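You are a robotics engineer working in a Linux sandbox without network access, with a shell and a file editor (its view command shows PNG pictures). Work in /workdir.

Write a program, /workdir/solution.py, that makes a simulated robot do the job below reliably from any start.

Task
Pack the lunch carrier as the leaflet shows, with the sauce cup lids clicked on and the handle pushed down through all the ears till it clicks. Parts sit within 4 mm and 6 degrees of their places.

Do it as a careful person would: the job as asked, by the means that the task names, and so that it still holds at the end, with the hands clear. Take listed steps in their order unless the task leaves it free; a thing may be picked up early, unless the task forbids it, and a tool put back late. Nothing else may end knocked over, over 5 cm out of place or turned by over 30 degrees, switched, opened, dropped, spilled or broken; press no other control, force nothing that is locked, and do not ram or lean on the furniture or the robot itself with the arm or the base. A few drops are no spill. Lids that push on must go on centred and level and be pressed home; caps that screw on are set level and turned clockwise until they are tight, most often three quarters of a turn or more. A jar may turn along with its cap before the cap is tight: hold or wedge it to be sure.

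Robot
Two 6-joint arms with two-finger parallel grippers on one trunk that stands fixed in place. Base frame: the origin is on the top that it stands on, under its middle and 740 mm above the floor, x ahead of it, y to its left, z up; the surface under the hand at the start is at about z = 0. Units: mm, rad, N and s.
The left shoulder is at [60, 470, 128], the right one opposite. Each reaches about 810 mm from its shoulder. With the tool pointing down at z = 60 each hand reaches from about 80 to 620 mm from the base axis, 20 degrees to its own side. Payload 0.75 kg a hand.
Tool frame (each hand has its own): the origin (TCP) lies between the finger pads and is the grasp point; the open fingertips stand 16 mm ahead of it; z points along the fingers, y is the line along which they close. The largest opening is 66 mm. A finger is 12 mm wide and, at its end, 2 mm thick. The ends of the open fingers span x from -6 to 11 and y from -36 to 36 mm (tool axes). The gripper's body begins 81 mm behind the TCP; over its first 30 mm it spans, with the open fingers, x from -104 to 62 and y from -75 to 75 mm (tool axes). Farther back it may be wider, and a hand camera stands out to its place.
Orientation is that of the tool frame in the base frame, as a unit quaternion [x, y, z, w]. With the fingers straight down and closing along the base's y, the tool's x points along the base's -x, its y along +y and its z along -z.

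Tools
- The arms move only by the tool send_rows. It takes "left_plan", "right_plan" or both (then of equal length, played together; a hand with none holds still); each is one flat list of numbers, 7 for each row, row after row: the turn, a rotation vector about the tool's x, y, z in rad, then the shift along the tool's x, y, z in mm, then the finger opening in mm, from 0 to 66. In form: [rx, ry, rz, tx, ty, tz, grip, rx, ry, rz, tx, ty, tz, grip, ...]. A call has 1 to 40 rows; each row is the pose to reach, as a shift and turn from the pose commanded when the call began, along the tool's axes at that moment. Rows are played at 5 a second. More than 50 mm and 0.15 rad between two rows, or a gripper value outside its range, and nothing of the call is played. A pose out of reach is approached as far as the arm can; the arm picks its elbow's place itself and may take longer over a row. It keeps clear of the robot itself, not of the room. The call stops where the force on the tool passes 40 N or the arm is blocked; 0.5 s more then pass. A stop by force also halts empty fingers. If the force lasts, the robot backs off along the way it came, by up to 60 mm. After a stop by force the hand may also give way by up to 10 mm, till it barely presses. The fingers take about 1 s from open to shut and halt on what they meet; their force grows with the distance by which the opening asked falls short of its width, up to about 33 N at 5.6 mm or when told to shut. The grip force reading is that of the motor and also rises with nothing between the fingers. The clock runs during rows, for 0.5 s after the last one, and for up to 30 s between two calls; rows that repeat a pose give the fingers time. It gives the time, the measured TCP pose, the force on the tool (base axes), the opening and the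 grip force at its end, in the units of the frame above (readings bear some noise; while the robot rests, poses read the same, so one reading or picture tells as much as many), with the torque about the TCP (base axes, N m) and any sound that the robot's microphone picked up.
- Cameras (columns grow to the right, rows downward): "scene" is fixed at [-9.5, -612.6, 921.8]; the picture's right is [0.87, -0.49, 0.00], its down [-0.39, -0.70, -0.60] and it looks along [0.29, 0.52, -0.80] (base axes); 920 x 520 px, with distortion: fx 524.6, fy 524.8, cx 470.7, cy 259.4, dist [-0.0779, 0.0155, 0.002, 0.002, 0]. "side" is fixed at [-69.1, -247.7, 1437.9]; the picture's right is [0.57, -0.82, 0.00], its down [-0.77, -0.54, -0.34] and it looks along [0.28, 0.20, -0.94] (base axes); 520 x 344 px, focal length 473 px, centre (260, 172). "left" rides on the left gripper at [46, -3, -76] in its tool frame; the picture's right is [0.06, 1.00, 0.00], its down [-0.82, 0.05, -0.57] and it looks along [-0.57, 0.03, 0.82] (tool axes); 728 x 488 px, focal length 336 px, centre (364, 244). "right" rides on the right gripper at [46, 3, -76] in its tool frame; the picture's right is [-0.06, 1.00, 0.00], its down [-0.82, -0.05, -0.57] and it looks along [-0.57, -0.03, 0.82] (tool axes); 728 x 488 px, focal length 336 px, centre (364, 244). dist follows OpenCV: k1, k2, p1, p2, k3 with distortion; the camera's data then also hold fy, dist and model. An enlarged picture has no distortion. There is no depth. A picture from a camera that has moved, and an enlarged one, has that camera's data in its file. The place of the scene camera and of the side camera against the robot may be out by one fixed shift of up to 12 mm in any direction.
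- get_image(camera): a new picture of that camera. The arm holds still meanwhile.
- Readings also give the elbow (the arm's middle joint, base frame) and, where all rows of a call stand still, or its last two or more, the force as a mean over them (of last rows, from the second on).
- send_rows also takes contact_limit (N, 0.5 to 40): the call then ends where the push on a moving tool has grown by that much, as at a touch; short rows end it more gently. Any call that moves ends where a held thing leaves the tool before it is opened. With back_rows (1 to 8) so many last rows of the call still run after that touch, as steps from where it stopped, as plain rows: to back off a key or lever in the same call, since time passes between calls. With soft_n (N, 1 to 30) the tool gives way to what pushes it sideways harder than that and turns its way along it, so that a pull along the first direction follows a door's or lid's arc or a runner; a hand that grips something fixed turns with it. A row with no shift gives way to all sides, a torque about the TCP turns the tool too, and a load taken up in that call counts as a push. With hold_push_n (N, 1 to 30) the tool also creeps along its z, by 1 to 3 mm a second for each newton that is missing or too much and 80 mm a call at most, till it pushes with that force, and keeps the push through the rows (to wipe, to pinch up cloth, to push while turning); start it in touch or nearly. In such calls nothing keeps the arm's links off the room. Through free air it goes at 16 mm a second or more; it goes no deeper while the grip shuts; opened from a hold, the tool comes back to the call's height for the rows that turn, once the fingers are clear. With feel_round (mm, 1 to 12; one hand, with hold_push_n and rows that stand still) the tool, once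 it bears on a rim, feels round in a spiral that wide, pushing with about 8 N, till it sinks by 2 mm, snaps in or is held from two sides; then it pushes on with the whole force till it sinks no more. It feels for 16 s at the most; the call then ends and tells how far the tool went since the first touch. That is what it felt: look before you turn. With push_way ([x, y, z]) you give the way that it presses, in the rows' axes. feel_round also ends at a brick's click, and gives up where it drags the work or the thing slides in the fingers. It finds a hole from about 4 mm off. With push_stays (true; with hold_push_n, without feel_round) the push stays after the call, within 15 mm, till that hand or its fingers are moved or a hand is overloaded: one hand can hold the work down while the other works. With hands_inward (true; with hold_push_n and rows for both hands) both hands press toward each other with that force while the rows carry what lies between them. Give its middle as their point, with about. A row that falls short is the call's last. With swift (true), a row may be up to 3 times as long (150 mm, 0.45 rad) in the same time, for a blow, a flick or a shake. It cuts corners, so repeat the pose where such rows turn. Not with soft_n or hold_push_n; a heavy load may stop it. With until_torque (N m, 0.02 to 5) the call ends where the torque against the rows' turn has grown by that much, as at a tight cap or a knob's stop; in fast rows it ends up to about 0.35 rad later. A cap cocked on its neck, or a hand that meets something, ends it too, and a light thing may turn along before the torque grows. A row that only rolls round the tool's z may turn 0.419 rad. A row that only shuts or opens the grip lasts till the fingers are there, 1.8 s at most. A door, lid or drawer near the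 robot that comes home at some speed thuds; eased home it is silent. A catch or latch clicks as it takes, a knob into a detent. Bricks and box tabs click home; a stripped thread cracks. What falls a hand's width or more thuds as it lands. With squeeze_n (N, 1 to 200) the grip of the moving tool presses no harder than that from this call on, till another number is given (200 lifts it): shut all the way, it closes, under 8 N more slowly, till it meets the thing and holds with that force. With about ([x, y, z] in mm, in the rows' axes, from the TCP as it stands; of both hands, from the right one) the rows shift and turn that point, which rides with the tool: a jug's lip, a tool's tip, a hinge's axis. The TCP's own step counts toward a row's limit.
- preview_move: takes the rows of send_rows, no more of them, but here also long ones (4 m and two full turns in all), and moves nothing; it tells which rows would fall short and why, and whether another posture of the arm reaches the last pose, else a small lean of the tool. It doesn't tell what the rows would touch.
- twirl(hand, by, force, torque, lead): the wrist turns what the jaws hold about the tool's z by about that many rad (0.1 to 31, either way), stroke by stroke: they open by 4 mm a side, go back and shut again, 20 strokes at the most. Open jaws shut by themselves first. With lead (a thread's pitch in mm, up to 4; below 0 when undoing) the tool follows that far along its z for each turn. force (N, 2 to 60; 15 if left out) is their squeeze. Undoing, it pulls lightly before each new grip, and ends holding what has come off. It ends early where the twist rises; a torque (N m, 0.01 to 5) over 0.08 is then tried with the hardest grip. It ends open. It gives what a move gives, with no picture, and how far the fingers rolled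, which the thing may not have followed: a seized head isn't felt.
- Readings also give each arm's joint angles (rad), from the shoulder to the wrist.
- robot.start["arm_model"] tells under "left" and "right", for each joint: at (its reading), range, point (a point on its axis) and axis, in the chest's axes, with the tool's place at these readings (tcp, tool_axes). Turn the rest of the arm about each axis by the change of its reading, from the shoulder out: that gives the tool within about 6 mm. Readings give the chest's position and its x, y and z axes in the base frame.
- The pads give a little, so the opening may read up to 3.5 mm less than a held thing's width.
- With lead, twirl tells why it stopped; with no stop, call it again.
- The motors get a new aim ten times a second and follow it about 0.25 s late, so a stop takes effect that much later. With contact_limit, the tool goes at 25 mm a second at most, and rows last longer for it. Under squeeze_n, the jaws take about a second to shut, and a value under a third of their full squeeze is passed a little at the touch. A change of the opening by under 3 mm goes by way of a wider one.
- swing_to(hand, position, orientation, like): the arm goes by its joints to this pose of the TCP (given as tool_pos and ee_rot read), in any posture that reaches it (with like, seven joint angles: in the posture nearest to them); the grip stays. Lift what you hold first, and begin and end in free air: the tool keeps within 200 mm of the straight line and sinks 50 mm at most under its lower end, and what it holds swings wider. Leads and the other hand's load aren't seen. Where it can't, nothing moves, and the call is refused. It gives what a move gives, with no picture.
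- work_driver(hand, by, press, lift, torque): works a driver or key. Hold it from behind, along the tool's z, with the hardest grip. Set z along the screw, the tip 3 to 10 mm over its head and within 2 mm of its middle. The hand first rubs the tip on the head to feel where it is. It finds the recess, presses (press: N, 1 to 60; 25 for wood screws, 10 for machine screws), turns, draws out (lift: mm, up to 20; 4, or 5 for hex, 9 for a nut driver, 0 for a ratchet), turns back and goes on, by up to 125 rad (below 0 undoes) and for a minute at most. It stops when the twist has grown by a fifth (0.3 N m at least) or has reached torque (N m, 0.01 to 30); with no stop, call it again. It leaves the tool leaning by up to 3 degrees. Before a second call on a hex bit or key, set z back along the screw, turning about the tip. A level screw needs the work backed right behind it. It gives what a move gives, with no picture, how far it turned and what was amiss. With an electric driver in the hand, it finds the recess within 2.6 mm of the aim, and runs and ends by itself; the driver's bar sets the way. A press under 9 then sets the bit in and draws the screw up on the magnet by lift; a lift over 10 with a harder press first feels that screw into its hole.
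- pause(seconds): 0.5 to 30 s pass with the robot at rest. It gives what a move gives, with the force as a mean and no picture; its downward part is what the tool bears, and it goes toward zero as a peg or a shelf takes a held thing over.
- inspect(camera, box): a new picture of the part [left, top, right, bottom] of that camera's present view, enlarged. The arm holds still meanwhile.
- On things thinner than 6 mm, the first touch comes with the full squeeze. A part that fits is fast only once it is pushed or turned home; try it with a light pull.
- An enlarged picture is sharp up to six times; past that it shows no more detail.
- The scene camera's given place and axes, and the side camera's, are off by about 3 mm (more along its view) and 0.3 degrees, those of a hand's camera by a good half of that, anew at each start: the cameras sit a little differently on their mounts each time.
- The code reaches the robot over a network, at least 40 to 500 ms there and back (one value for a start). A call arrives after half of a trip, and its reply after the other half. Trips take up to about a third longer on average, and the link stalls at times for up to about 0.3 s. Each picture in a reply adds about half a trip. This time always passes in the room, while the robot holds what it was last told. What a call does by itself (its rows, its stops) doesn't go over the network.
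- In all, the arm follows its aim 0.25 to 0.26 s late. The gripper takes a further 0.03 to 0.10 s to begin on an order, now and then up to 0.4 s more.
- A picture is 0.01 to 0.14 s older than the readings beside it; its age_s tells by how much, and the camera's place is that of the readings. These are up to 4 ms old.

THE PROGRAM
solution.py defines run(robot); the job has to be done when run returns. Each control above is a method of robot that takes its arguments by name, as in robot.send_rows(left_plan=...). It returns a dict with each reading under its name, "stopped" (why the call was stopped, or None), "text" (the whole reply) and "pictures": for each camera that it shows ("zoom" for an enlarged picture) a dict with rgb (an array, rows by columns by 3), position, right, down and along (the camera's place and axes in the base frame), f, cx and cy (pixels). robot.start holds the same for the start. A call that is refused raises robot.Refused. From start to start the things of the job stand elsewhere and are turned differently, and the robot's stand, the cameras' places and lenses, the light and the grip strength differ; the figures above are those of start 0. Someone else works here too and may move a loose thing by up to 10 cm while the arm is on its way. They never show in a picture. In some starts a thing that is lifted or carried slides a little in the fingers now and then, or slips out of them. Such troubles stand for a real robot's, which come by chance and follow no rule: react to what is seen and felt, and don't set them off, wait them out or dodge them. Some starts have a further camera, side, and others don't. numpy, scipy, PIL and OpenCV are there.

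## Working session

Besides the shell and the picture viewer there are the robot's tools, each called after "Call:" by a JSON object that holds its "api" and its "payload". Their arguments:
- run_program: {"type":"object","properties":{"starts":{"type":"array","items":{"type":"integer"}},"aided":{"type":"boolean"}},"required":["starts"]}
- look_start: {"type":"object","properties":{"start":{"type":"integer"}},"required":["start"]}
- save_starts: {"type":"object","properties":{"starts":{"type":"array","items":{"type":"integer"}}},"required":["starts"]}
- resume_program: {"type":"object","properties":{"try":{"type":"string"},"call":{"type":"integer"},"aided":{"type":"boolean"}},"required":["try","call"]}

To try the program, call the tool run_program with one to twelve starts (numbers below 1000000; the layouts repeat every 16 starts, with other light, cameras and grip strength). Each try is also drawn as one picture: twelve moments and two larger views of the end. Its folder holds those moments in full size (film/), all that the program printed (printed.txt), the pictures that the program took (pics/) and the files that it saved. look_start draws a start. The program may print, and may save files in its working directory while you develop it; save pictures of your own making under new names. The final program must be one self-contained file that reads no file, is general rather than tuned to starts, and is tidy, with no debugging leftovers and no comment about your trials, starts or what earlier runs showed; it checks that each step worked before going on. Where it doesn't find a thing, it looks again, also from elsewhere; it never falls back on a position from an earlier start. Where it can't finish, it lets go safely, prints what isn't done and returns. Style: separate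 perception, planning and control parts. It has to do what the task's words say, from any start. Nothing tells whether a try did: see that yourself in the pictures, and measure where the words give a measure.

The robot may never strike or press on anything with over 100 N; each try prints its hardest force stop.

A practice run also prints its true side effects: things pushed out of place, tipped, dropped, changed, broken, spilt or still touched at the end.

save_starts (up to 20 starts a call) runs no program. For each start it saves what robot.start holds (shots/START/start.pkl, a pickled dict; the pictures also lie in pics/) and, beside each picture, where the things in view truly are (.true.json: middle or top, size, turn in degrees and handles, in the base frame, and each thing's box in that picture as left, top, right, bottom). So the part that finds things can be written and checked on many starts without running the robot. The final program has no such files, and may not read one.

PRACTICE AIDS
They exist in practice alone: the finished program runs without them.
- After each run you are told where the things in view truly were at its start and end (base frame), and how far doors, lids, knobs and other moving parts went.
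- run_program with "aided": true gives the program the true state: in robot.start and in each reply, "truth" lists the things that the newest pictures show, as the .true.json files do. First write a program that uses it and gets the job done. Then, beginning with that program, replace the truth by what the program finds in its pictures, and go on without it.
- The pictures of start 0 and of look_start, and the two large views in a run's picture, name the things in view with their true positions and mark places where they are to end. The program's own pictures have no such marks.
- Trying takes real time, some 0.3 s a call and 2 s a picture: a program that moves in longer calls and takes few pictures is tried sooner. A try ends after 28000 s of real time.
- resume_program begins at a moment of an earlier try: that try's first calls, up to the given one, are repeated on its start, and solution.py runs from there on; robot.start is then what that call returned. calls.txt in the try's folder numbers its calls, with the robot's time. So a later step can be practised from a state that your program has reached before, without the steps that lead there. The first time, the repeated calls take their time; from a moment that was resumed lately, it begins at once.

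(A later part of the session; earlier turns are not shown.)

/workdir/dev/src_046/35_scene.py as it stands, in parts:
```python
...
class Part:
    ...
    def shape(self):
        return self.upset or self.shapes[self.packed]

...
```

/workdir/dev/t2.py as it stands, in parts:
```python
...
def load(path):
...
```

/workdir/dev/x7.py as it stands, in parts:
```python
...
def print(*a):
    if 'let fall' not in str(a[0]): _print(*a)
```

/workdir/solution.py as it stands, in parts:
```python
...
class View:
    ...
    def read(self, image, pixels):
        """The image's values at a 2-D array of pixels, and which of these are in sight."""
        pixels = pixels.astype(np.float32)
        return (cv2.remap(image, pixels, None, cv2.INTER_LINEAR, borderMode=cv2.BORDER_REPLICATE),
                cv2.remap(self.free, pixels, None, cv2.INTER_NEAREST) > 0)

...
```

Call:
{"api": "run_program", "payload": {"starts": [111,112,113,114,160003,240005,320007,480009,560010,640012,720013,880014]}}

```text
start 111: the program ran to its end; ended at 910 s after 407 calls; force stops 0; side effects: none; picture: runs/047_start111/film.png
truly, at the start (base frame, mm): teal tin middle [220.0, 35.0, 26.0], turned -42.0 degrees; cream tin middle [221.0, 222.0, 26.0], turned 82.0 degrees; yellow tin middle [423.0, 127.0, 26.0], turned 171.0 degrees; tin lid middle [463.0, -246.0, 17.0], turned 7.0 degrees; sauce cup middle [291.0, 454.0, 16.0], turned 11.0 degrees; spring roll middle [182.0, -233.0, 13.0], turned 1.0 degrees; sauce cup middle [392.0, 338.0, 16.0], turned 88.0 degrees; spring roll middle [319.0, -287.0, 13.0], turned -8.0 degrees; sauce cup lid middle [418.0, 430.0, 6.0], turned 157.0 degrees; sauce cup lid middle [110.0, 309.0, 6.0], turned 92.0 degrees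; carrier handle middle [423.0, -66.0, 107.0], turned -77.0 degrees; leaflet middle [638.0, 190.0, 133.0], turned -84.0 degrees
truly, at the end (base frame, mm): teal tin middle [201.0, 9.0, 26.0], turned -17.0 degrees; cream tin middle [200.0, 9.0, 72.0], turned 163.0 degrees; yellow tin middle [201.0, 10.0, 118.0], turned 163.0 degrees; tin lid middle [201.0, 10.0, 155.0], turned 140.0 degrees; sauce cup middle [192.0, -18.0, 23.0], turned -96.0 degrees; spring roll middle [207.0, 33.0, 66.0], turned 162.0 degrees; sauce cup middle [210.0, 34.0, 23.0], turned 41.0 degrees; spring roll middle [193.0, -13.0, 66.0], turned 162.0 degrees; sauce cup lid middle [210.0, 34.0, 36.0], turned 81.0 degrees; sauce cup lid middle [192.0, -18.0, 36.0], turned 46.0 degrees; carrier handle middle [201.0, 9.0, 117.0], turned -17.0 degrees; square dish middle [257.0, -145.0, 4.0], turned -90.0 degrees

start 112: the program ran to its end; ended at 672 s after 391 calls; force stops 0; side effects: none; picture: runs/047_start112/film.png
truly, at the start (base frame, mm): teal tin middle [260.0, -72.0, 26.0], turned -88.0 degrees; cream tin middle [165.0, 95.0, 26.0], turned -6.0 degrees; yellow tin middle [456.0, 54.0, 26.0], turned 3.0 degrees; tin lid middle [348.0, -469.0, 17.0], turned 148.0 degrees; sauce cup middle [366.0, 218.0, 16.0], turned -105.0 degrees; spring roll middle [118.0, -153.0, 13.0], turned -95.0 degrees; sauce cup middle [269.0, 288.0, 16.0], turned -45.0 degrees; spring roll middle [353.0, -212.0, 13.0], turned -100.0 degrees; sauce cup lid middle [400.0, 394.0, 6.0], turned 11.0 degrees; sauce cup lid middle [497.0, 193.0, 6.0], turned 117.0 degrees; carrier handle middle [446.0, -195.0, 107.0], turned -82.0 degrees; square dish middle [257.0, -245.0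, 4.0], turned -90.0 degrees; leaflet middle [665.0, 182.0, 133.0], turned -87.0 degrees; handle holder middle [449.0, -195.0, 25.0], turned -82.0 degrees
truly, at the end (base frame, mm): teal tin middle [268.0, -12.0, 26.0], turned -25.0 degrees; cream tin middle [267.0, -10.0, 72.0], turned -25.0 degrees; yellow tin middle [267.0, -10.0, 118.0], turned -25.0 degrees; tin lid middle [267.0, -10.0, 155.0], turned -147.0 degrees; sauce cup middle [257.0, -36.0, 23.0], turned -175.0 degrees; spring roll middle [277.0, 12.0, 66.0], turned -25.0 degrees; sauce cup middle [279.0, 14.0, 23.0], turned -115.0 degrees; spring roll middle [257.0, -31.0, 66.0], turned -25.0 degrees; sauce cup lid middle [279.0, 14.0, 36.0], turned -90.0 degrees; sauce cup lid middle [257.0, -36.0, 36.0], turned 137.0 degrees; carrier handle middle [268.0, -12.0, 117.0], turned -25.0 degrees; square dish middle [257.0, -245.0, 4.0], turned -90.0 degrees; handle holder middle [448.0, -195.0, 25.0], turned -82.0 degrees

start 113: the program ran to its end; ended at 879 s after 468 calls; force stops 0; side effects: none; picture: runs/047_start113/film.png
truly, at the start (base frame, mm): teal tin middle [278.0, 42.0, 26.0], turned -99.0 degrees; cream tin middle [198.0, 241.0, 26.0], turned 113.0 degrees; yellow tin middle [372.0, 230.0, 26.0], turned 97.0 degrees; tin lid middle [429.0, -245.0, 17.0], turned 5.0 degrees; sauce cup middle [444.0, 401.0, 16.0], turned -25.0 degrees; spring roll middle [176.0, -303.0, 13.0], turned -54.0 degrees; sauce cup middle [516.0, 321.0, 16.0], turned 67.0 degrees; spring roll middle [118.0, -79.0, 13.0], turned 0.0 degrees; sauce cup lid middle [272.0, 392.0, 6.0], turned -132.0 degrees; sauce cup lid middle [407.0, 524.0, 6.0], turned -51.0 degrees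; carrier handle middle [489.0, -66.0, 107.0], turned -67.0 degrees
truly, at the end (base frame, mm): teal tin middle [236.0, -1.0, 26.0], turned -19.0 degrees; cream tin middle [236.0, -2.0, 72.0], turned 161.0 degrees; yellow tin middle [236.0, -3.0, 118.0], turned 161.0 degrees; tin lid middle [236.0, -1.0, 155.0], turned 60.0 degrees; sauce cup middle [245.0, 26.0, 23.0], turned -119.0 degrees; spring roll middle [245.0, 21.0, 66.0], turned 159.0 degrees; sauce cup middle [226.0, -27.0, 23.0], turned 109.0 degrees; spring roll middle [227.0, -25.0, 66.0], turned 161.0 degrees; sauce cup lid middle [245.0, 26.0, 36.0], turned 180.0 degrees; sauce cup lid middle [226.0, -27.0, 36.0], turned -175.0 degrees; carrier handle middle [236.0, -1.0, 117.0], turned -19.0 degrees; square dish middle [257.0, -145.0, 4.0], turned -90.0 degrees
Trying again: stopped in row 11 (left hand): the held thing left the tool; the commanded pose is now the measured one

start 114: the program ran to its end; ended at 735 s after 417 calls; force stops 0; side effects: none; picture: runs/047_start114/film.png
truly, at the start (base frame, mm): teal tin middle [261.0, -38.0, 26.0], turned -94.0 degrees; cream tin middle [95.0, 154.0, 26.0], turned -96.0 degrees; yellow tin middle [467.0, 74.0, 26.0], turned 178.0 degrees; tin lid middle [297.0, -415.0, 17.0], turned -145.0 degrees; sauce cup middle [326.0, 311.0, 16.0], turned 104.0 degrees; spring roll middle [147.0, -329.0, 13.0], turned 26.0 degrees; sauce cup middle [320.0, 142.0, 16.0], turned -54.0 degrees; spring roll middle [127.0, -151.0, 13.0], turned 17.0 degrees; sauce cup lid middle [438.0, 294.0, 6.0], turned -97.0 degrees; sauce cup lid middle [453.0, 193.0, 6.0], turned 42.0 degrees; carrier handle middle [416.0, -135.0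, 107.0], turned -73.0 degrees; square dish middle [257.0, -245.0, 4.0], turned -90.0 degrees; leaflet middle [676.0, 137.0, 133.0], turned -90.0 degrees
truly, at the end (base frame, mm): teal tin middle [201.0, -2.0, 26.0], turned -17.0 degrees; cream tin middle [202.0, -2.0, 72.0], turned -17.0 degrees; yellow tin middle [202.0, -2.0, 118.0], turned 164.0 degrees; tin lid middle [202.0, -1.0, 155.0], turned -87.0 degrees; sauce cup middle [193.0, -28.0, 23.0], turned 27.0 degrees; spring roll middle [194.0, -25.0, 66.0], turned 163.0 degrees; sauce cup middle [210.0, 25.0, 23.0], turned -102.0 degrees; spring roll middle [209.0, 21.0, 66.0], turned -17.0 degrees; sauce cup lid middle [210.0, 25.0, 36.0], turned -175.0 degrees; sauce cup lid middle [193.0, -28.0, 36.0], turned 87.0 degrees; carrier handle middle [201.0, -2.0, 117.0], turned -16.0 degrees; square dish middle [257.0, -245.0, 4.0], turned -90.0 degrees; handle holder middle [418.0, -135.0, 25.0], turned -72.0 degrees

start 160003: the program ran to its end; ended at 662 s after 385 calls; force stops 0; side effects: none; picture: runs/047_start160003/film.png
truly, at the start (base frame, mm): teal tin middle [288.0, -77.0, 26.0], turned -90.0 degrees; cream tin middle [193.0, 148.0, 26.0], turned -69.0 degrees; yellow tin middle [432.0, 71.0, 26.0], turned -90.0 degrees; tin lid middle [466.0, -377.0, 17.0], turned 33.0 degrees; sauce cup middle [409.0, 285.0, 16.0], turned -136.0 degrees; spring roll middle [215.0, -376.0, 13.0], turned -176.0 degrees; sauce cup middle [327.0, 293.0, 16.0], turned 10.0 degrees; spring roll middle [142.0, -86.0, 13.0], turned 33.0 degrees; sauce cup lid middle [354.0, 199.0, 6.0], turned -111.0 degrees; sauce cup lid middle [233.0, 338.0, 6.0], turned -139.0 degrees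; carrier handle middle [444.0, -175.0, 107.0], turned -82.0 degrees; handle holder middle [447.0, -175.0, 25.0], turned -82.0 degrees; square dish middle [257.0, -245.0, 4.0], turned -90.0 degrees; leaflet middle [638.0, 118.0, 133.0], turned -89.0 degrees
truly, at the end (base frame, mm): teal tin middle [263.0, -12.0, 26.0], turned -22.0 degrees; cream tin middle [263.0, -13.0, 72.0], turned -23.0 degrees; yellow tin middle [263.0, -11.0, 118.0], turned 158.0 degrees; tin lid middle [263.0, -10.0, 155.0], turned 89.0 degrees; sauce cup middle [251.0, -38.0, 23.0], turned 142.0 degrees; sauce cup middle [274.0, 15.0, 23.0], turned -73.0 degrees; spring roll middle [254.0, -35.0, 66.0], turned -23.0 degrees; sauce cup lid middle [251.0, -38.0, 36.0], turned -178.0 degrees; sauce cup lid middle [274.0, 15.0, 36.0], turned 139.0 degrees; carrier handle middle [263.0, -12.0, 117.0], turned -22.0 degrees; square dish middle [257.0, -245.0, 4.0], turned -90.0 degrees; handle holder middle [447.0, -175.0, 25.0], turned -82.0 degrees

start 240005: the program ran to its end; ended at 1214 s after 708 calls; force stops 0; side effects: none; picture: runs/047_start240005/film.png
truly, at the start (base frame, mm): teal tin middle [286.0, -76.0, 26.0], turned -85.0 degrees; cream tin middle [167.0, 138.0, 26.0], turned -5.0 degrees; yellow tin middle [353.0, 93.0, 26.0], turned 84.0 degrees; tin lid middle [486.0, -393.0, 17.0], turned 139.0 degrees; sauce cup middle [353.0, 382.0, 16.0], turned -116.0 degrees; spring roll middle [89.0, -227.0, 13.0], turned -120.0 degrees; sauce cup middle [332.0, 238.0, 16.0], turned -103.0 degrees; spring roll middle [125.0, -53.0, 13.0], turned 35.0 degrees; sauce cup lid middle [434.0, 261.0, 6.0], turned -53.0 degrees; sauce cup lid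 middle [86.0, 321.0, 6.0], turned -21.0 degrees; carrier handle middle [475.0, -168.0, 107.0], turned -79.0 degrees; leaflet middle [625.0, 190.0, 133.0], turned -93.0 degrees; square dish middle [257.0, -245.0, 4.0], turned -90.0 degrees
truly, at the end (base frame, mm): teal tin middle [242.0, -6.0, 26.0], turned -22.0 degrees; cream tin middle [167.0, 138.0, 26.0], turned -5.0 degrees; yellow tin middle [353.0, 93.0, 26.0], turned 84.0 degrees; tin lid middle [486.0, -393.0, 17.0], turned 139.0 degrees; sauce cup middle [351.0, 96.0, 52.0], turned 166.0 degrees; spring roll middle [89.0, -227.0, 13.0], turned -120.0 degrees; sauce cup middle [332.0, 238.0, 16.0], turned -103.0 degrees; spring roll middle [125.0, -53.0, 13.0], turned 35.0 degrees; sauce cup lid middle [434.0, 261.0, 6.0], turned -53.0 degrees; sauce cup lid middle [86.0, 321.0, 6.0], turned -21.0 degrees; carrier handle middle [475.0, -168.0, 107.0], turned -79.0 degrees; square dish middle [257.0, -245.0, 4.0], turned -90.0 degrees; handle holder middle [477.0, -168.0, 25.0], turned -79.0 degrees; leaflet middle [625.0, 190.0, 133.0], turned -93.0 degrees
Trying again: stopped in row 22 (left hand): the held thing left the tool; the commanded pose is now the measured one
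Trying again: not to be seen: sauce cup
Trying again: not to be seen: sauce cup
Trying again: not to be seen: sauce cup
Trying again: not to be seen: sauce cup
Trying again: not to be seen: sauce cup
Trying again: not to be seen: sauce cup
Trying again: not to be seen: sauce cup
Trying again: not to be seen: sauce cup
Trying again: not to be seen: sauce cup
Trying again: not to be seen: sauce cup
Trying again: not to be seen: sauce cup
Trying again: not to be seen: sauce cup
Trying again: not to be seen: sauce cup
Stopped: not to be seen: sauce cup. Not done: sauce cup, sauce cup, sauce cup lid, sauce cup lid, cream tin, spring roll, spring roll, yellow tin, tin lid, carrier handle.

start 320007: the program ran to its end; ended at 767 s after 401 calls; force stops 0; side effects: none; picture: runs/047_start320007/film.png
truly, at the start (base frame, mm): teal tin middle [181.0, -75.0, 26.0], turned -28.0 degrees; cream tin middle [163.0, 140.0, 26.0], turned -172.0 degrees; yellow tin middle [379.0, 122.0, 26.0], turned -89.0 degrees; tin lid middle [536.0, -386.0, 17.0], turned 61.0 degrees; sauce cup middle [316.0, 261.0, 16.0], turned -121.0 degrees; spring roll middle [82.0, -263.0, 13.0], turned -4.0 degrees; sauce cup middle [479.0, 290.0, 16.0], turned 86.0 degrees; spring roll middle [277.0, -279.0, 17.0], turned -41.0 degrees; sauce cup lid middle [400.0, 293.0, 6.0], turned -108.0 degrees; sauce cup lid middle [202.0, 343.0, 6.0], turned -83.0 degrees; carrier handle middle [425.0, -159.0, 107.0], turned -88.0 degrees; square dish middle [278.0, -259.0, 4.0], turned -82.0 degrees; leaflet middle [660.0, 143.0, 133.0], turned -92.0 degrees
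truly, at the end (base frame, mm): teal tin middle [213.0, -20.0, 26.0], turned -19.0 degrees; cream tin middle [212.0, -21.0, 72.0], turned 162.0 degrees; yellow tin middle [213.0, -21.0, 118.0], turned -17.0 degrees; tin lid middle [214.0, -19.0, 155.0], turned 118.0 degrees; sauce cup middle [222.0, 7.0, 23.0], turned 147.0 degrees; spring roll middle [205.0, -44.0, 66.0], turned 161.0 degrees; sauce cup middle [204.0, -48.0, 23.0], turned 8.0 degrees; spring roll middle [218.0, 2.0, 66.0], turned -19.0 degrees; sauce cup lid middle [222.0, 7.0, 36.0], turned 149.0 degrees; sauce cup lid middle [204.0, -48.0, 36.0], turned 29.0 degrees; carrier handle middle [213.0, -20.0, 117.0], turned -17.0 degrees; square dish middle [278.0, -259.0, 4.0], turned -82.0 degrees; handle holder middle [427.0, -159.0, 25.0], turned -88.0 degrees

start 480009: the program ran to its end; ended at 744 s after 389 calls; force stops 0; side effects: none; picture: runs/047_start480009/film.png
truly, at the start (base frame, mm): teal tin middle [225.0, -68.0, 26.0], turned -90.0 degrees; cream tin middle [181.0, 121.0, 26.0], turned -98.0 degrees; yellow tin middle [446.0, 74.0, 26.0], turned -147.0 degrees; tin lid middle [534.0, -383.0, 17.0], turned 112.0 degrees; sauce cup middle [163.0, 253.0, 16.0], turned -60.0 degrees; spring roll middle [293.0, -272.0, 17.0], turned -165.0 degrees; sauce cup middle [318.0, 309.0, 16.0], turned -116.0 degrees; spring roll middle [110.0, -197.0, 13.0], turned -152.0 degrees; sauce cup lid middle [236.0, 401.0, 6.0], turned 123.0 degrees; sauce cup lid middle [445.0, 218.0, 6.0], turned 153.0 degrees; carrier handle middle [427.0, -184.0, 107.0], turned -103.0 degrees; square dish middle [260.0, -229.0, 4.0], turned -81.0 degrees; handle holder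 middle [429.0, -185.0, 25.0], turned -103.0 degrees
truly, at the end (base frame, mm): teal tin middle [244.0, -24.0, 26.0], turned 158.0 degrees; cream tin middle [243.0, -25.0, 72.0], turned -22.0 degrees; yellow tin middle [243.0, -24.0, 118.0], turned 158.0 degrees; tin lid middle [245.0, -23.0, 155.0], turned 164.0 degrees; sauce cup middle [233.0, -49.0, 23.0], turned -113.0 degrees; spring roll middle [253.0, -2.0, 66.0], turned -22.0 degrees; sauce cup middle [255.0, 0.0, 23.0], turned 163.0 degrees; spring roll middle [235.0, -48.0, 66.0], turned 158.0 degrees; sauce cup lid middle [233.0, -49.0, 36.0], turned 25.0 degrees; sauce cup lid middle [255.0, 0.0, 36.0], turned 102.0 degrees; carrier handle middle [244.0, -24.0, 117.0], turned -22.0 degrees; square dish middle [260.0, -229.0, 4.0], turned -81.0 degrees; handle holder middle [427.0, -185.0, 25.0], turned -103.0 degrees

start 560010: the program ran to its end; ended at 809 s after 421 calls; force stops 0; side effects: none; picture: runs/047_start560010/film.png
truly, at the start (base frame, mm): teal tin middle [281.0, -92.0, 26.0], turned -88.0 degrees; cream tin middle [248.0, 104.0, 26.0], turned -73.0 degrees; yellow tin middle [462.0, 57.0, 26.0], turned -98.0 degrees; tin lid middle [415.0, -412.0, 17.0], turned -140.0 degrees; sauce cup middle [413.0, 385.0, 16.0], turned -165.0 degrees; spring roll middle [147.0, -240.0, 13.0], turned 104.0 degrees; sauce cup middle [266.0, 434.0, 16.0], turned -130.0 degrees; spring roll middle [123.0, -130.0, 13.0], turned -102.0 degrees; sauce cup lid middle [480.0, 251.0, 6.0], turned 153.0 degrees; sauce cup lid middle [355.0, 265.0, 6.0], turned -27.0 degrees; carrier handle middle [422.0, -169.0, 107.0], turned -75.0 degrees; handle holder middle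 [424.0, -168.0, 25.0], turned -75.0 degrees; square dish middle [257.0, -245.0, 4.0], turned -90.0 degrees; leaflet middle [662.0, 158.0, 133.0], turned -92.0 degrees
truly, at the end (base frame, mm): teal tin middle [135.0, 0.0, 26.0], turned 169.0 degrees; cream tin middle [134.0, -1.0, 72.0], turned -11.0 degrees; yellow tin middle [134.0, -1.0, 118.0], turned 169.0 degrees; tin lid middle [134.0, -1.0, 155.0], turned -77.0 degrees; spring roll middle [140.0, 21.0, 66.0], turned -12.0 degrees; sauce cup middle [140.0, 26.0, 23.0], turned 157.0 degrees; spring roll middle [130.0, -25.0, 66.0], turned 169.0 degrees; sauce cup lid middle [129.0, -28.0, 36.0], turned 96.0 degrees; sauce cup lid middle [140.0, 26.0, 36.0], turned -98.0 degrees; carrier handle middle [135.0, 0.0, 117.0], turned -12.0 degrees; square dish middle [257.0, -245.0, 4.0], turned -90.0 degrees

start 640012: the program ran to its end; ended at 769 s after 444 calls; force stops 0; side effects: none; picture: runs/047_start640012/film.png
truly, at the start (base frame, mm): teal tin middle [206.0, -64.0, 26.0], turned 8.0 degrees; cream tin middle [180.0, 123.0, 26.0], turned -66.0 degrees; yellow tin middle [440.0, 52.0, 26.0], turned 21.0 degrees; tin lid middle [427.0, -458.0, 17.0], turned -146.0 degrees; sauce cup middle [327.0, 256.0, 16.0], turned 176.0 degrees; spring roll middle [259.0, -276.0, 17.0], turned 82.0 degrees; sauce cup middle [125.0, 254.0, 16.0], turned 179.0 degrees; spring roll middle [251.0, -404.0, 13.0], turned 158.0 degrees; sauce cup lid middle [409.0, 295.0, 6.0], turned -72.0 degrees; sauce cup lid middle [300.0, 405.0, 6.0], turned 91.0 degrees; carrier handle middle [411.0, -172.0, 107.0], turned -69.0 degrees; square dish middle [226.0, -262.0, 4.0], turned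 -96.0 degrees; handle holder middle [413.0, -171.0, 25.0], turned -69.0 degrees
truly, at the end (base frame, mm): teal tin middle [194.0, -41.0, 26.0], turned 163.0 degrees; cream tin middle [195.0, -41.0, 72.0], turned -17.0 degrees; yellow tin middle [195.0, -40.0, 118.0], turned -17.0 degrees; tin lid middle [195.0, -39.0, 155.0], turned -75.0 degrees; sauce cup middle [185.0, -67.0, 23.0], turned 83.0 degrees; spring roll middle [188.0, -64.0, 66.0], turned 162.0 degrees; sauce cup middle [201.0, -16.0, 23.0], turned 148.0 degrees; spring roll middle [201.0, -18.0, 66.0], turned -17.0 degrees; sauce cup lid middle [185.0, -67.0, 36.0], turned -150.0 degrees; sauce cup lid middle [201.0, -16.0, 36.0], turned 0.0 degrees; carrier handle middle [194.0, -41.0, 117.0], turned -17.0 degrees; square dish middle [226.0, -262.0, 4.0], turned -96.0 degrees; handle holder middle [413.0, -172.0, 25.0], turned -69.0 degrees
Trying again: the carrier handle does not go into the ears

start 720013: the program ran to its end; ended at 995 s after 516 calls; force stops 0; side effects: none; picture: runs/047_start720013/film.png
truly, at the start (base frame, mm): teal tin middle [230.0, -63.0, 26.0], turned 143.0 degrees; cream tin middle [293.0, 119.0, 26.0], turned 96.0 degrees; yellow tin middle [453.0, 68.0, 26.0], turned -104.0 degrees; tin lid middle [522.0, -352.0, 17.0], turned -52.0 degrees; sauce cup middle [283.0, 382.0, 16.0], turned -135.0 degrees; spring roll middle [57.0, -104.0, 13.0], turned 44.0 degrees; sauce cup middle [325.0, 237.0, 16.0], turned -6.0 degrees; spring roll middle [382.0, -359.0, 13.0], turned 74.0 degrees; sauce cup lid middle [433.0, 391.0, 6.0], turned 147.0 degrees; sauce cup lid middle [73.0, 257.0, 6.0], turned 23.0 degrees; carrier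 handle middle [438.0, -151.0, 107.0], turned -82.0 degrees; square dish middle [257.0, -245.0, 4.0], turned -90.0 degrees; leaflet middle [651.0, 231.0, 133.0], turned -87.0 degrees
truly, at the end (base frame, mm): teal tin middle [173.0, 1.0, 26.0], turned 165.0 degrees; cream tin middle [172.0, 0.0, 72.0], turned 165.0 degrees; yellow tin middle [173.0, 1.0, 118.0], turned 165.0 degrees; tin lid middle [173.0, 2.0, 155.0], turned 99.0 degrees; sauce cup middle [180.0, 29.0, 23.0], turned 136.0 degrees; spring roll middle [166.0, -23.0, 66.0], turned -16.0 degrees; sauce cup middle [166.0, -26.0, 23.0], turned 169.0 degrees; spring roll middle [179.0, 24.0, 66.0], turned -16.0 degrees; sauce cup lid middle [166.0, -26.0, 36.0], turned 66.0 degrees; sauce cup lid middle [180.0, 29.0, 36.0], turned 8.0 degrees; carrier handle middle [173.0, 1.0, 117.0], turned -15.0 degrees; square dish middle [257.0, -245.0, 4.0], turned -90.0 degrees; handle holder middle [438.0, -151.0, 25.0], turned -82.0 degrees
Trying again: stopped in row 10 (left hand): the held thing left the tool; the commanded pose is now the measured one
Trying again: stopped in row 35 (right hand): the held thing left the tool; the commanded pose is now the measured one

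start 880014: the program ran to its end; ended at 762 s after 396 calls; force stops 0; side effects: none; picture: runs/047_start880014/film.png
truly, at the start (base frame, mm): teal tin middle [227.0, -20.0, 26.0], turned 20.0 degrees; cream tin middle [171.0, 169.0, 26.0], turned -63.0 degrees; yellow tin middle [436.0, 87.0, 26.0], turned 157.0 degrees; tin lid middle [508.0, -342.0, 17.0], turned 11.0 degrees; sauce cup middle [386.0, 290.0, 16.0], turned 111.0 degrees; spring roll middle [90.0, -166.0, 13.0], turned -29.0 degrees; sauce cup middle [314.0, 219.0, 16.0], turned -99.0 degrees; spring roll middle [73.0, -243.0, 13.0], turned -171.0 degrees; sauce cup lid middle [298.0, 330.0, 6.0], turned 57.0 degrees; sauce cup lid middle [472.0, 259.0, 6.0], turned -13.0 degrees; carrier handle middle [457.0, -109.0, 107.0], turned -98.0 degrees; leaflet middle [658.0, 235.0, 133.0], turned -95.0 degrees; square dish middle [257.0, -195.0, 4.0], turned -90.0 degrees
truly, at the end (base frame, mm): teal tin middle [205.0, -4.0, 26.0], turned -17.0 degrees; cream tin middle [205.0, -4.0, 72.0], turned -17.0 degrees; yellow tin middle [205.0, -3.0, 118.0], turned 163.0 degrees; tin lid middle [204.0, -2.0, 155.0], turned 68.0 degrees; sauce cup middle [214.0, 23.0, 23.0], turned 3.0 degrees; spring roll middle [212.0, 17.0, 66.0], turned 161.0 degrees; sauce cup middle [197.0, -31.0, 23.0], turned 168.0 degrees; spring roll middle [198.0, -26.0, 66.0], turned 163.0 degrees; sauce cup lid middle [214.0, 23.0, 36.0], turned -19.0 degrees; sauce cup lid middle [197.0, -31.0, 36.0], turned -75.0 degrees; carrier handle middle [205.0, -4.0, 117.0], turned -17.0 degrees; square dish middle [257.0, -195.0, 4.0], turned -90.0 degrees
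```

```bash
cd /workdir; ls runs/047_start240005/pics/*.png | xargs -n1 basename | sed 's/.png//; s/_zoom/z/; s/_right/r/; s/_left/l/' | sed -n 28,52p | tr '\n' ' '; python3 - <<'E'
import cv2, numpy as np, glob, json
ims=[]
for f in sorted(glob.glob('runs/047_start240005/pics/*.png'))[30:56]:
    c=json.load(open(f[:-4]+'.json')); d=np.array([353,93,45])-c['position']; z=d@c['along']
    u,v=c['cx']+c['f']*(d@c['right'])/z, c['cy']+c['f']*(d@c['down'])/z; im=cv2.imread(f); r=75*c['f']/z
    if z>50 and 0<u<im.shape[1] and 0<v<im.shape[0]:
        k=110/r; ims.append(cv2.warpAffine(im,np.array([[k,0,110-k*u],[0,k,110-k*v]]),(220,220),flags=cv2.INTER_CUBIC))
ims=(ims+[ims[0]*0]*10)[:10]
cv2.imwrite('view/a.png',np.vstack([np.hstack(ims[:5]),np.hstack(ims[5:])]))
E
```

```text
071z 078r 079z 083r 087l 090l 104l 105z 106z 107z 108z 109z 111l 114r 118l 120r 124l 126r 129l 131r 135l 137r 140l 142r 147l 
```

View /workdir/view/a.png

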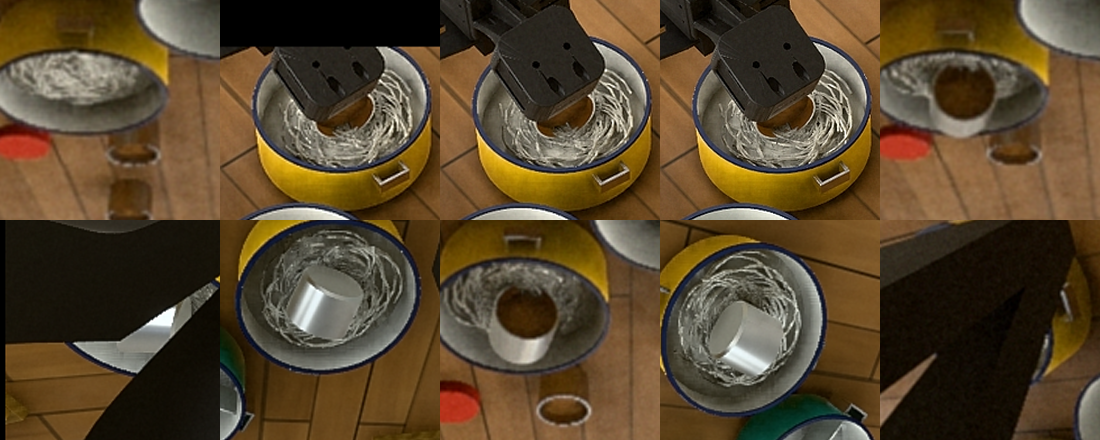

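```bash
cd /workdir; cat > dev/j47.py <<'E'
import numpy as np
D = {
111: ([(201,9,-17),(200,9,163),(201,10,163)],(201,10),[(192,-18),(210,34)],[(207,33,162),(193,-13,162)],(201,9,-17)),
112: ([(268,-12,-25),(267,-10,-25),(267,-10,-25)],(267,-10),[(257,-36),(279,14)],[(277,12,-25),(257,-31,-25)],(268,-12,-25)),
113: ([(236,-1,-19),(236,-2,161),(236,-3,161)],(236,-1),[(245,26),(226,-27)],[(245,21,159),(227,-25,161)],(236,-1,-19)),
114: ([(201,-2,-17),(202,-2,-17),(202,-2,164)],(202,-1),[(193,-28),(210,25)],[(194,-25,163),(209,21,-17)],(201,-2,-16)),
160003: ([(263,-12,-22),(263,-13,-23),(263,-11,158)],(263,-10),[(251,-38),(274,15)],[(254,-35,-23)],(263,-12,-22)),
320007: ([(213,-20,-19),(212,-21,162),(213,-21,-17)],(214,-19),[(222,7),(204,-48)],[(205,-44,161),(218,2,-19)],(213,-20,-17)),
480009: ([(244,-24,158),(243,-25,-22),(243,-24,158)],(245,-23),[(233,-49),(255,0)],[(253,-2,-22),(235,-48,158)],(244,-24,-22)),
560010: ([(135,0,169),(134,-1,-11),(134,-1,169)],(134,-1),[(129,-28),(140,26)],[(140,21,-12),(130,-25,169)],(135,0,-12)),
640012: ([(194,-41,163),(195,-41,-17),(195,-40,-17)],(195,-39),[(185,-67),(201,-16)],[(188,-64,162),(201,-18,-17)],(194,-41,-17)),
720013: ([(173,1,165),(172,0,165),(173,1,165)],(173,2),[(180,29),(166,-26)],[(166,-23,-16),(179,24,-16)],(173,1,-15)),
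880014: ([(205,-4,-17),(205,-4,-17),(205,-3,163)],(204,-2),[(214,23),(197,-31)],[(212,17,161),(198,-26,163)],(205,-4,-17))}
E
tail -5 dev/j32.py >> dev/j47.py; python3 dev/j47.py; md5sum solution.py; cmp solution.py runs/047_start111/solution.py && echo same
python3 - <<'E'
import cv2, numpy as np, glob
def before_left(s):
    F=sorted(glob.glob('runs/047_start%s/pics/*.png'%s)); k=[f[-8:-4] for f in F]
    return [F[i] for i in range(len(F)-4) if k[i:i+5]==['ight','zoom','ight','left','left']]
f=before_left(160003)[-1]; print(f)
a=cv2.imread(f)[0:244,182:546]
b=cv2.imread(sorted(glob.glob('runs/047_start640012/pics/*zoom.png'))[-1]); c=cv2.imread(sorted(glob.glob('runs/047_start240005/film/*.png'))[-1])
cv2.imwrite('view/a.png', np.hstack([cv2.resize(i,(420,280),interpolation=cv2.INTER_AREA) for i in (a,b,c)]))
E
```

```text
111 tins 1.4 cups [0.8, 2.0] rolls [1.0, 1.0] turn 1
112 tins 2.2 cups [1.6, 1.0] rolls [0.3, 0.8] turn 0
113 tins 2.0 cups [0.5, 1.0] rolls [1.2, 1.2] turn 2
114 tins 1.0 cups [0.8, 0.8] rolls [1.0, 0.1] turn 1
160003 tins 2.0 cups [1.5, 1.2] rolls [0.4] turn 1
320007 tins 2.2 cups [0.5, 1.5] rolls [0.5, 1.4] turn 2
480009 tins 2.2 cups [1.1, 2.0] rolls [1.3, 1.2] turn 0
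560010 tins 1.4 cups [0.8, 1.5] rolls [2.1, 0.7] turn 1
640012 tins 1.4 cups [1.1, 2.1] rolls [0.1, 1.0] turn 1
720013 tins 1.4 cups [1.0, 0.3] rolls [0.3, 1.1] turn 1
880014 tins 1.4 cups [0.8, 0.3] rolls [2.0, 1.0] turn 2
df987e386eebcdc5391eb0c677446b59  solution.py
same
runs/047_start160003/pics/307_right.png
```

View /workdir/view/a.png

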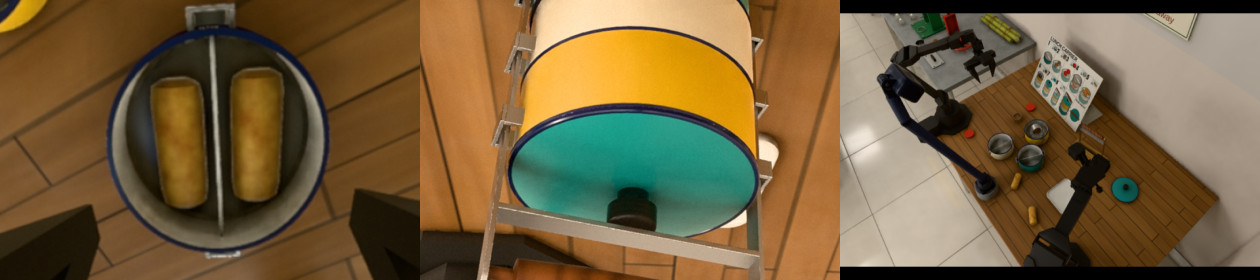

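```bash
cd /workdir && md5sum solution.py && cat src/*.py | md5sum && python3 -c "import ast;ast.parse(open('solution.py').read());print('parses')" && grep -nE "truth|open\(|pickle|imread|imwrite|np\.load" solution.py | head; wc -l solution.py
```

```text
df987e386eebcdc5391eb0c677446b59  solution.py
df987e386eebcdc5391eb0c677446b59  -
parses
2193 solution.py
```

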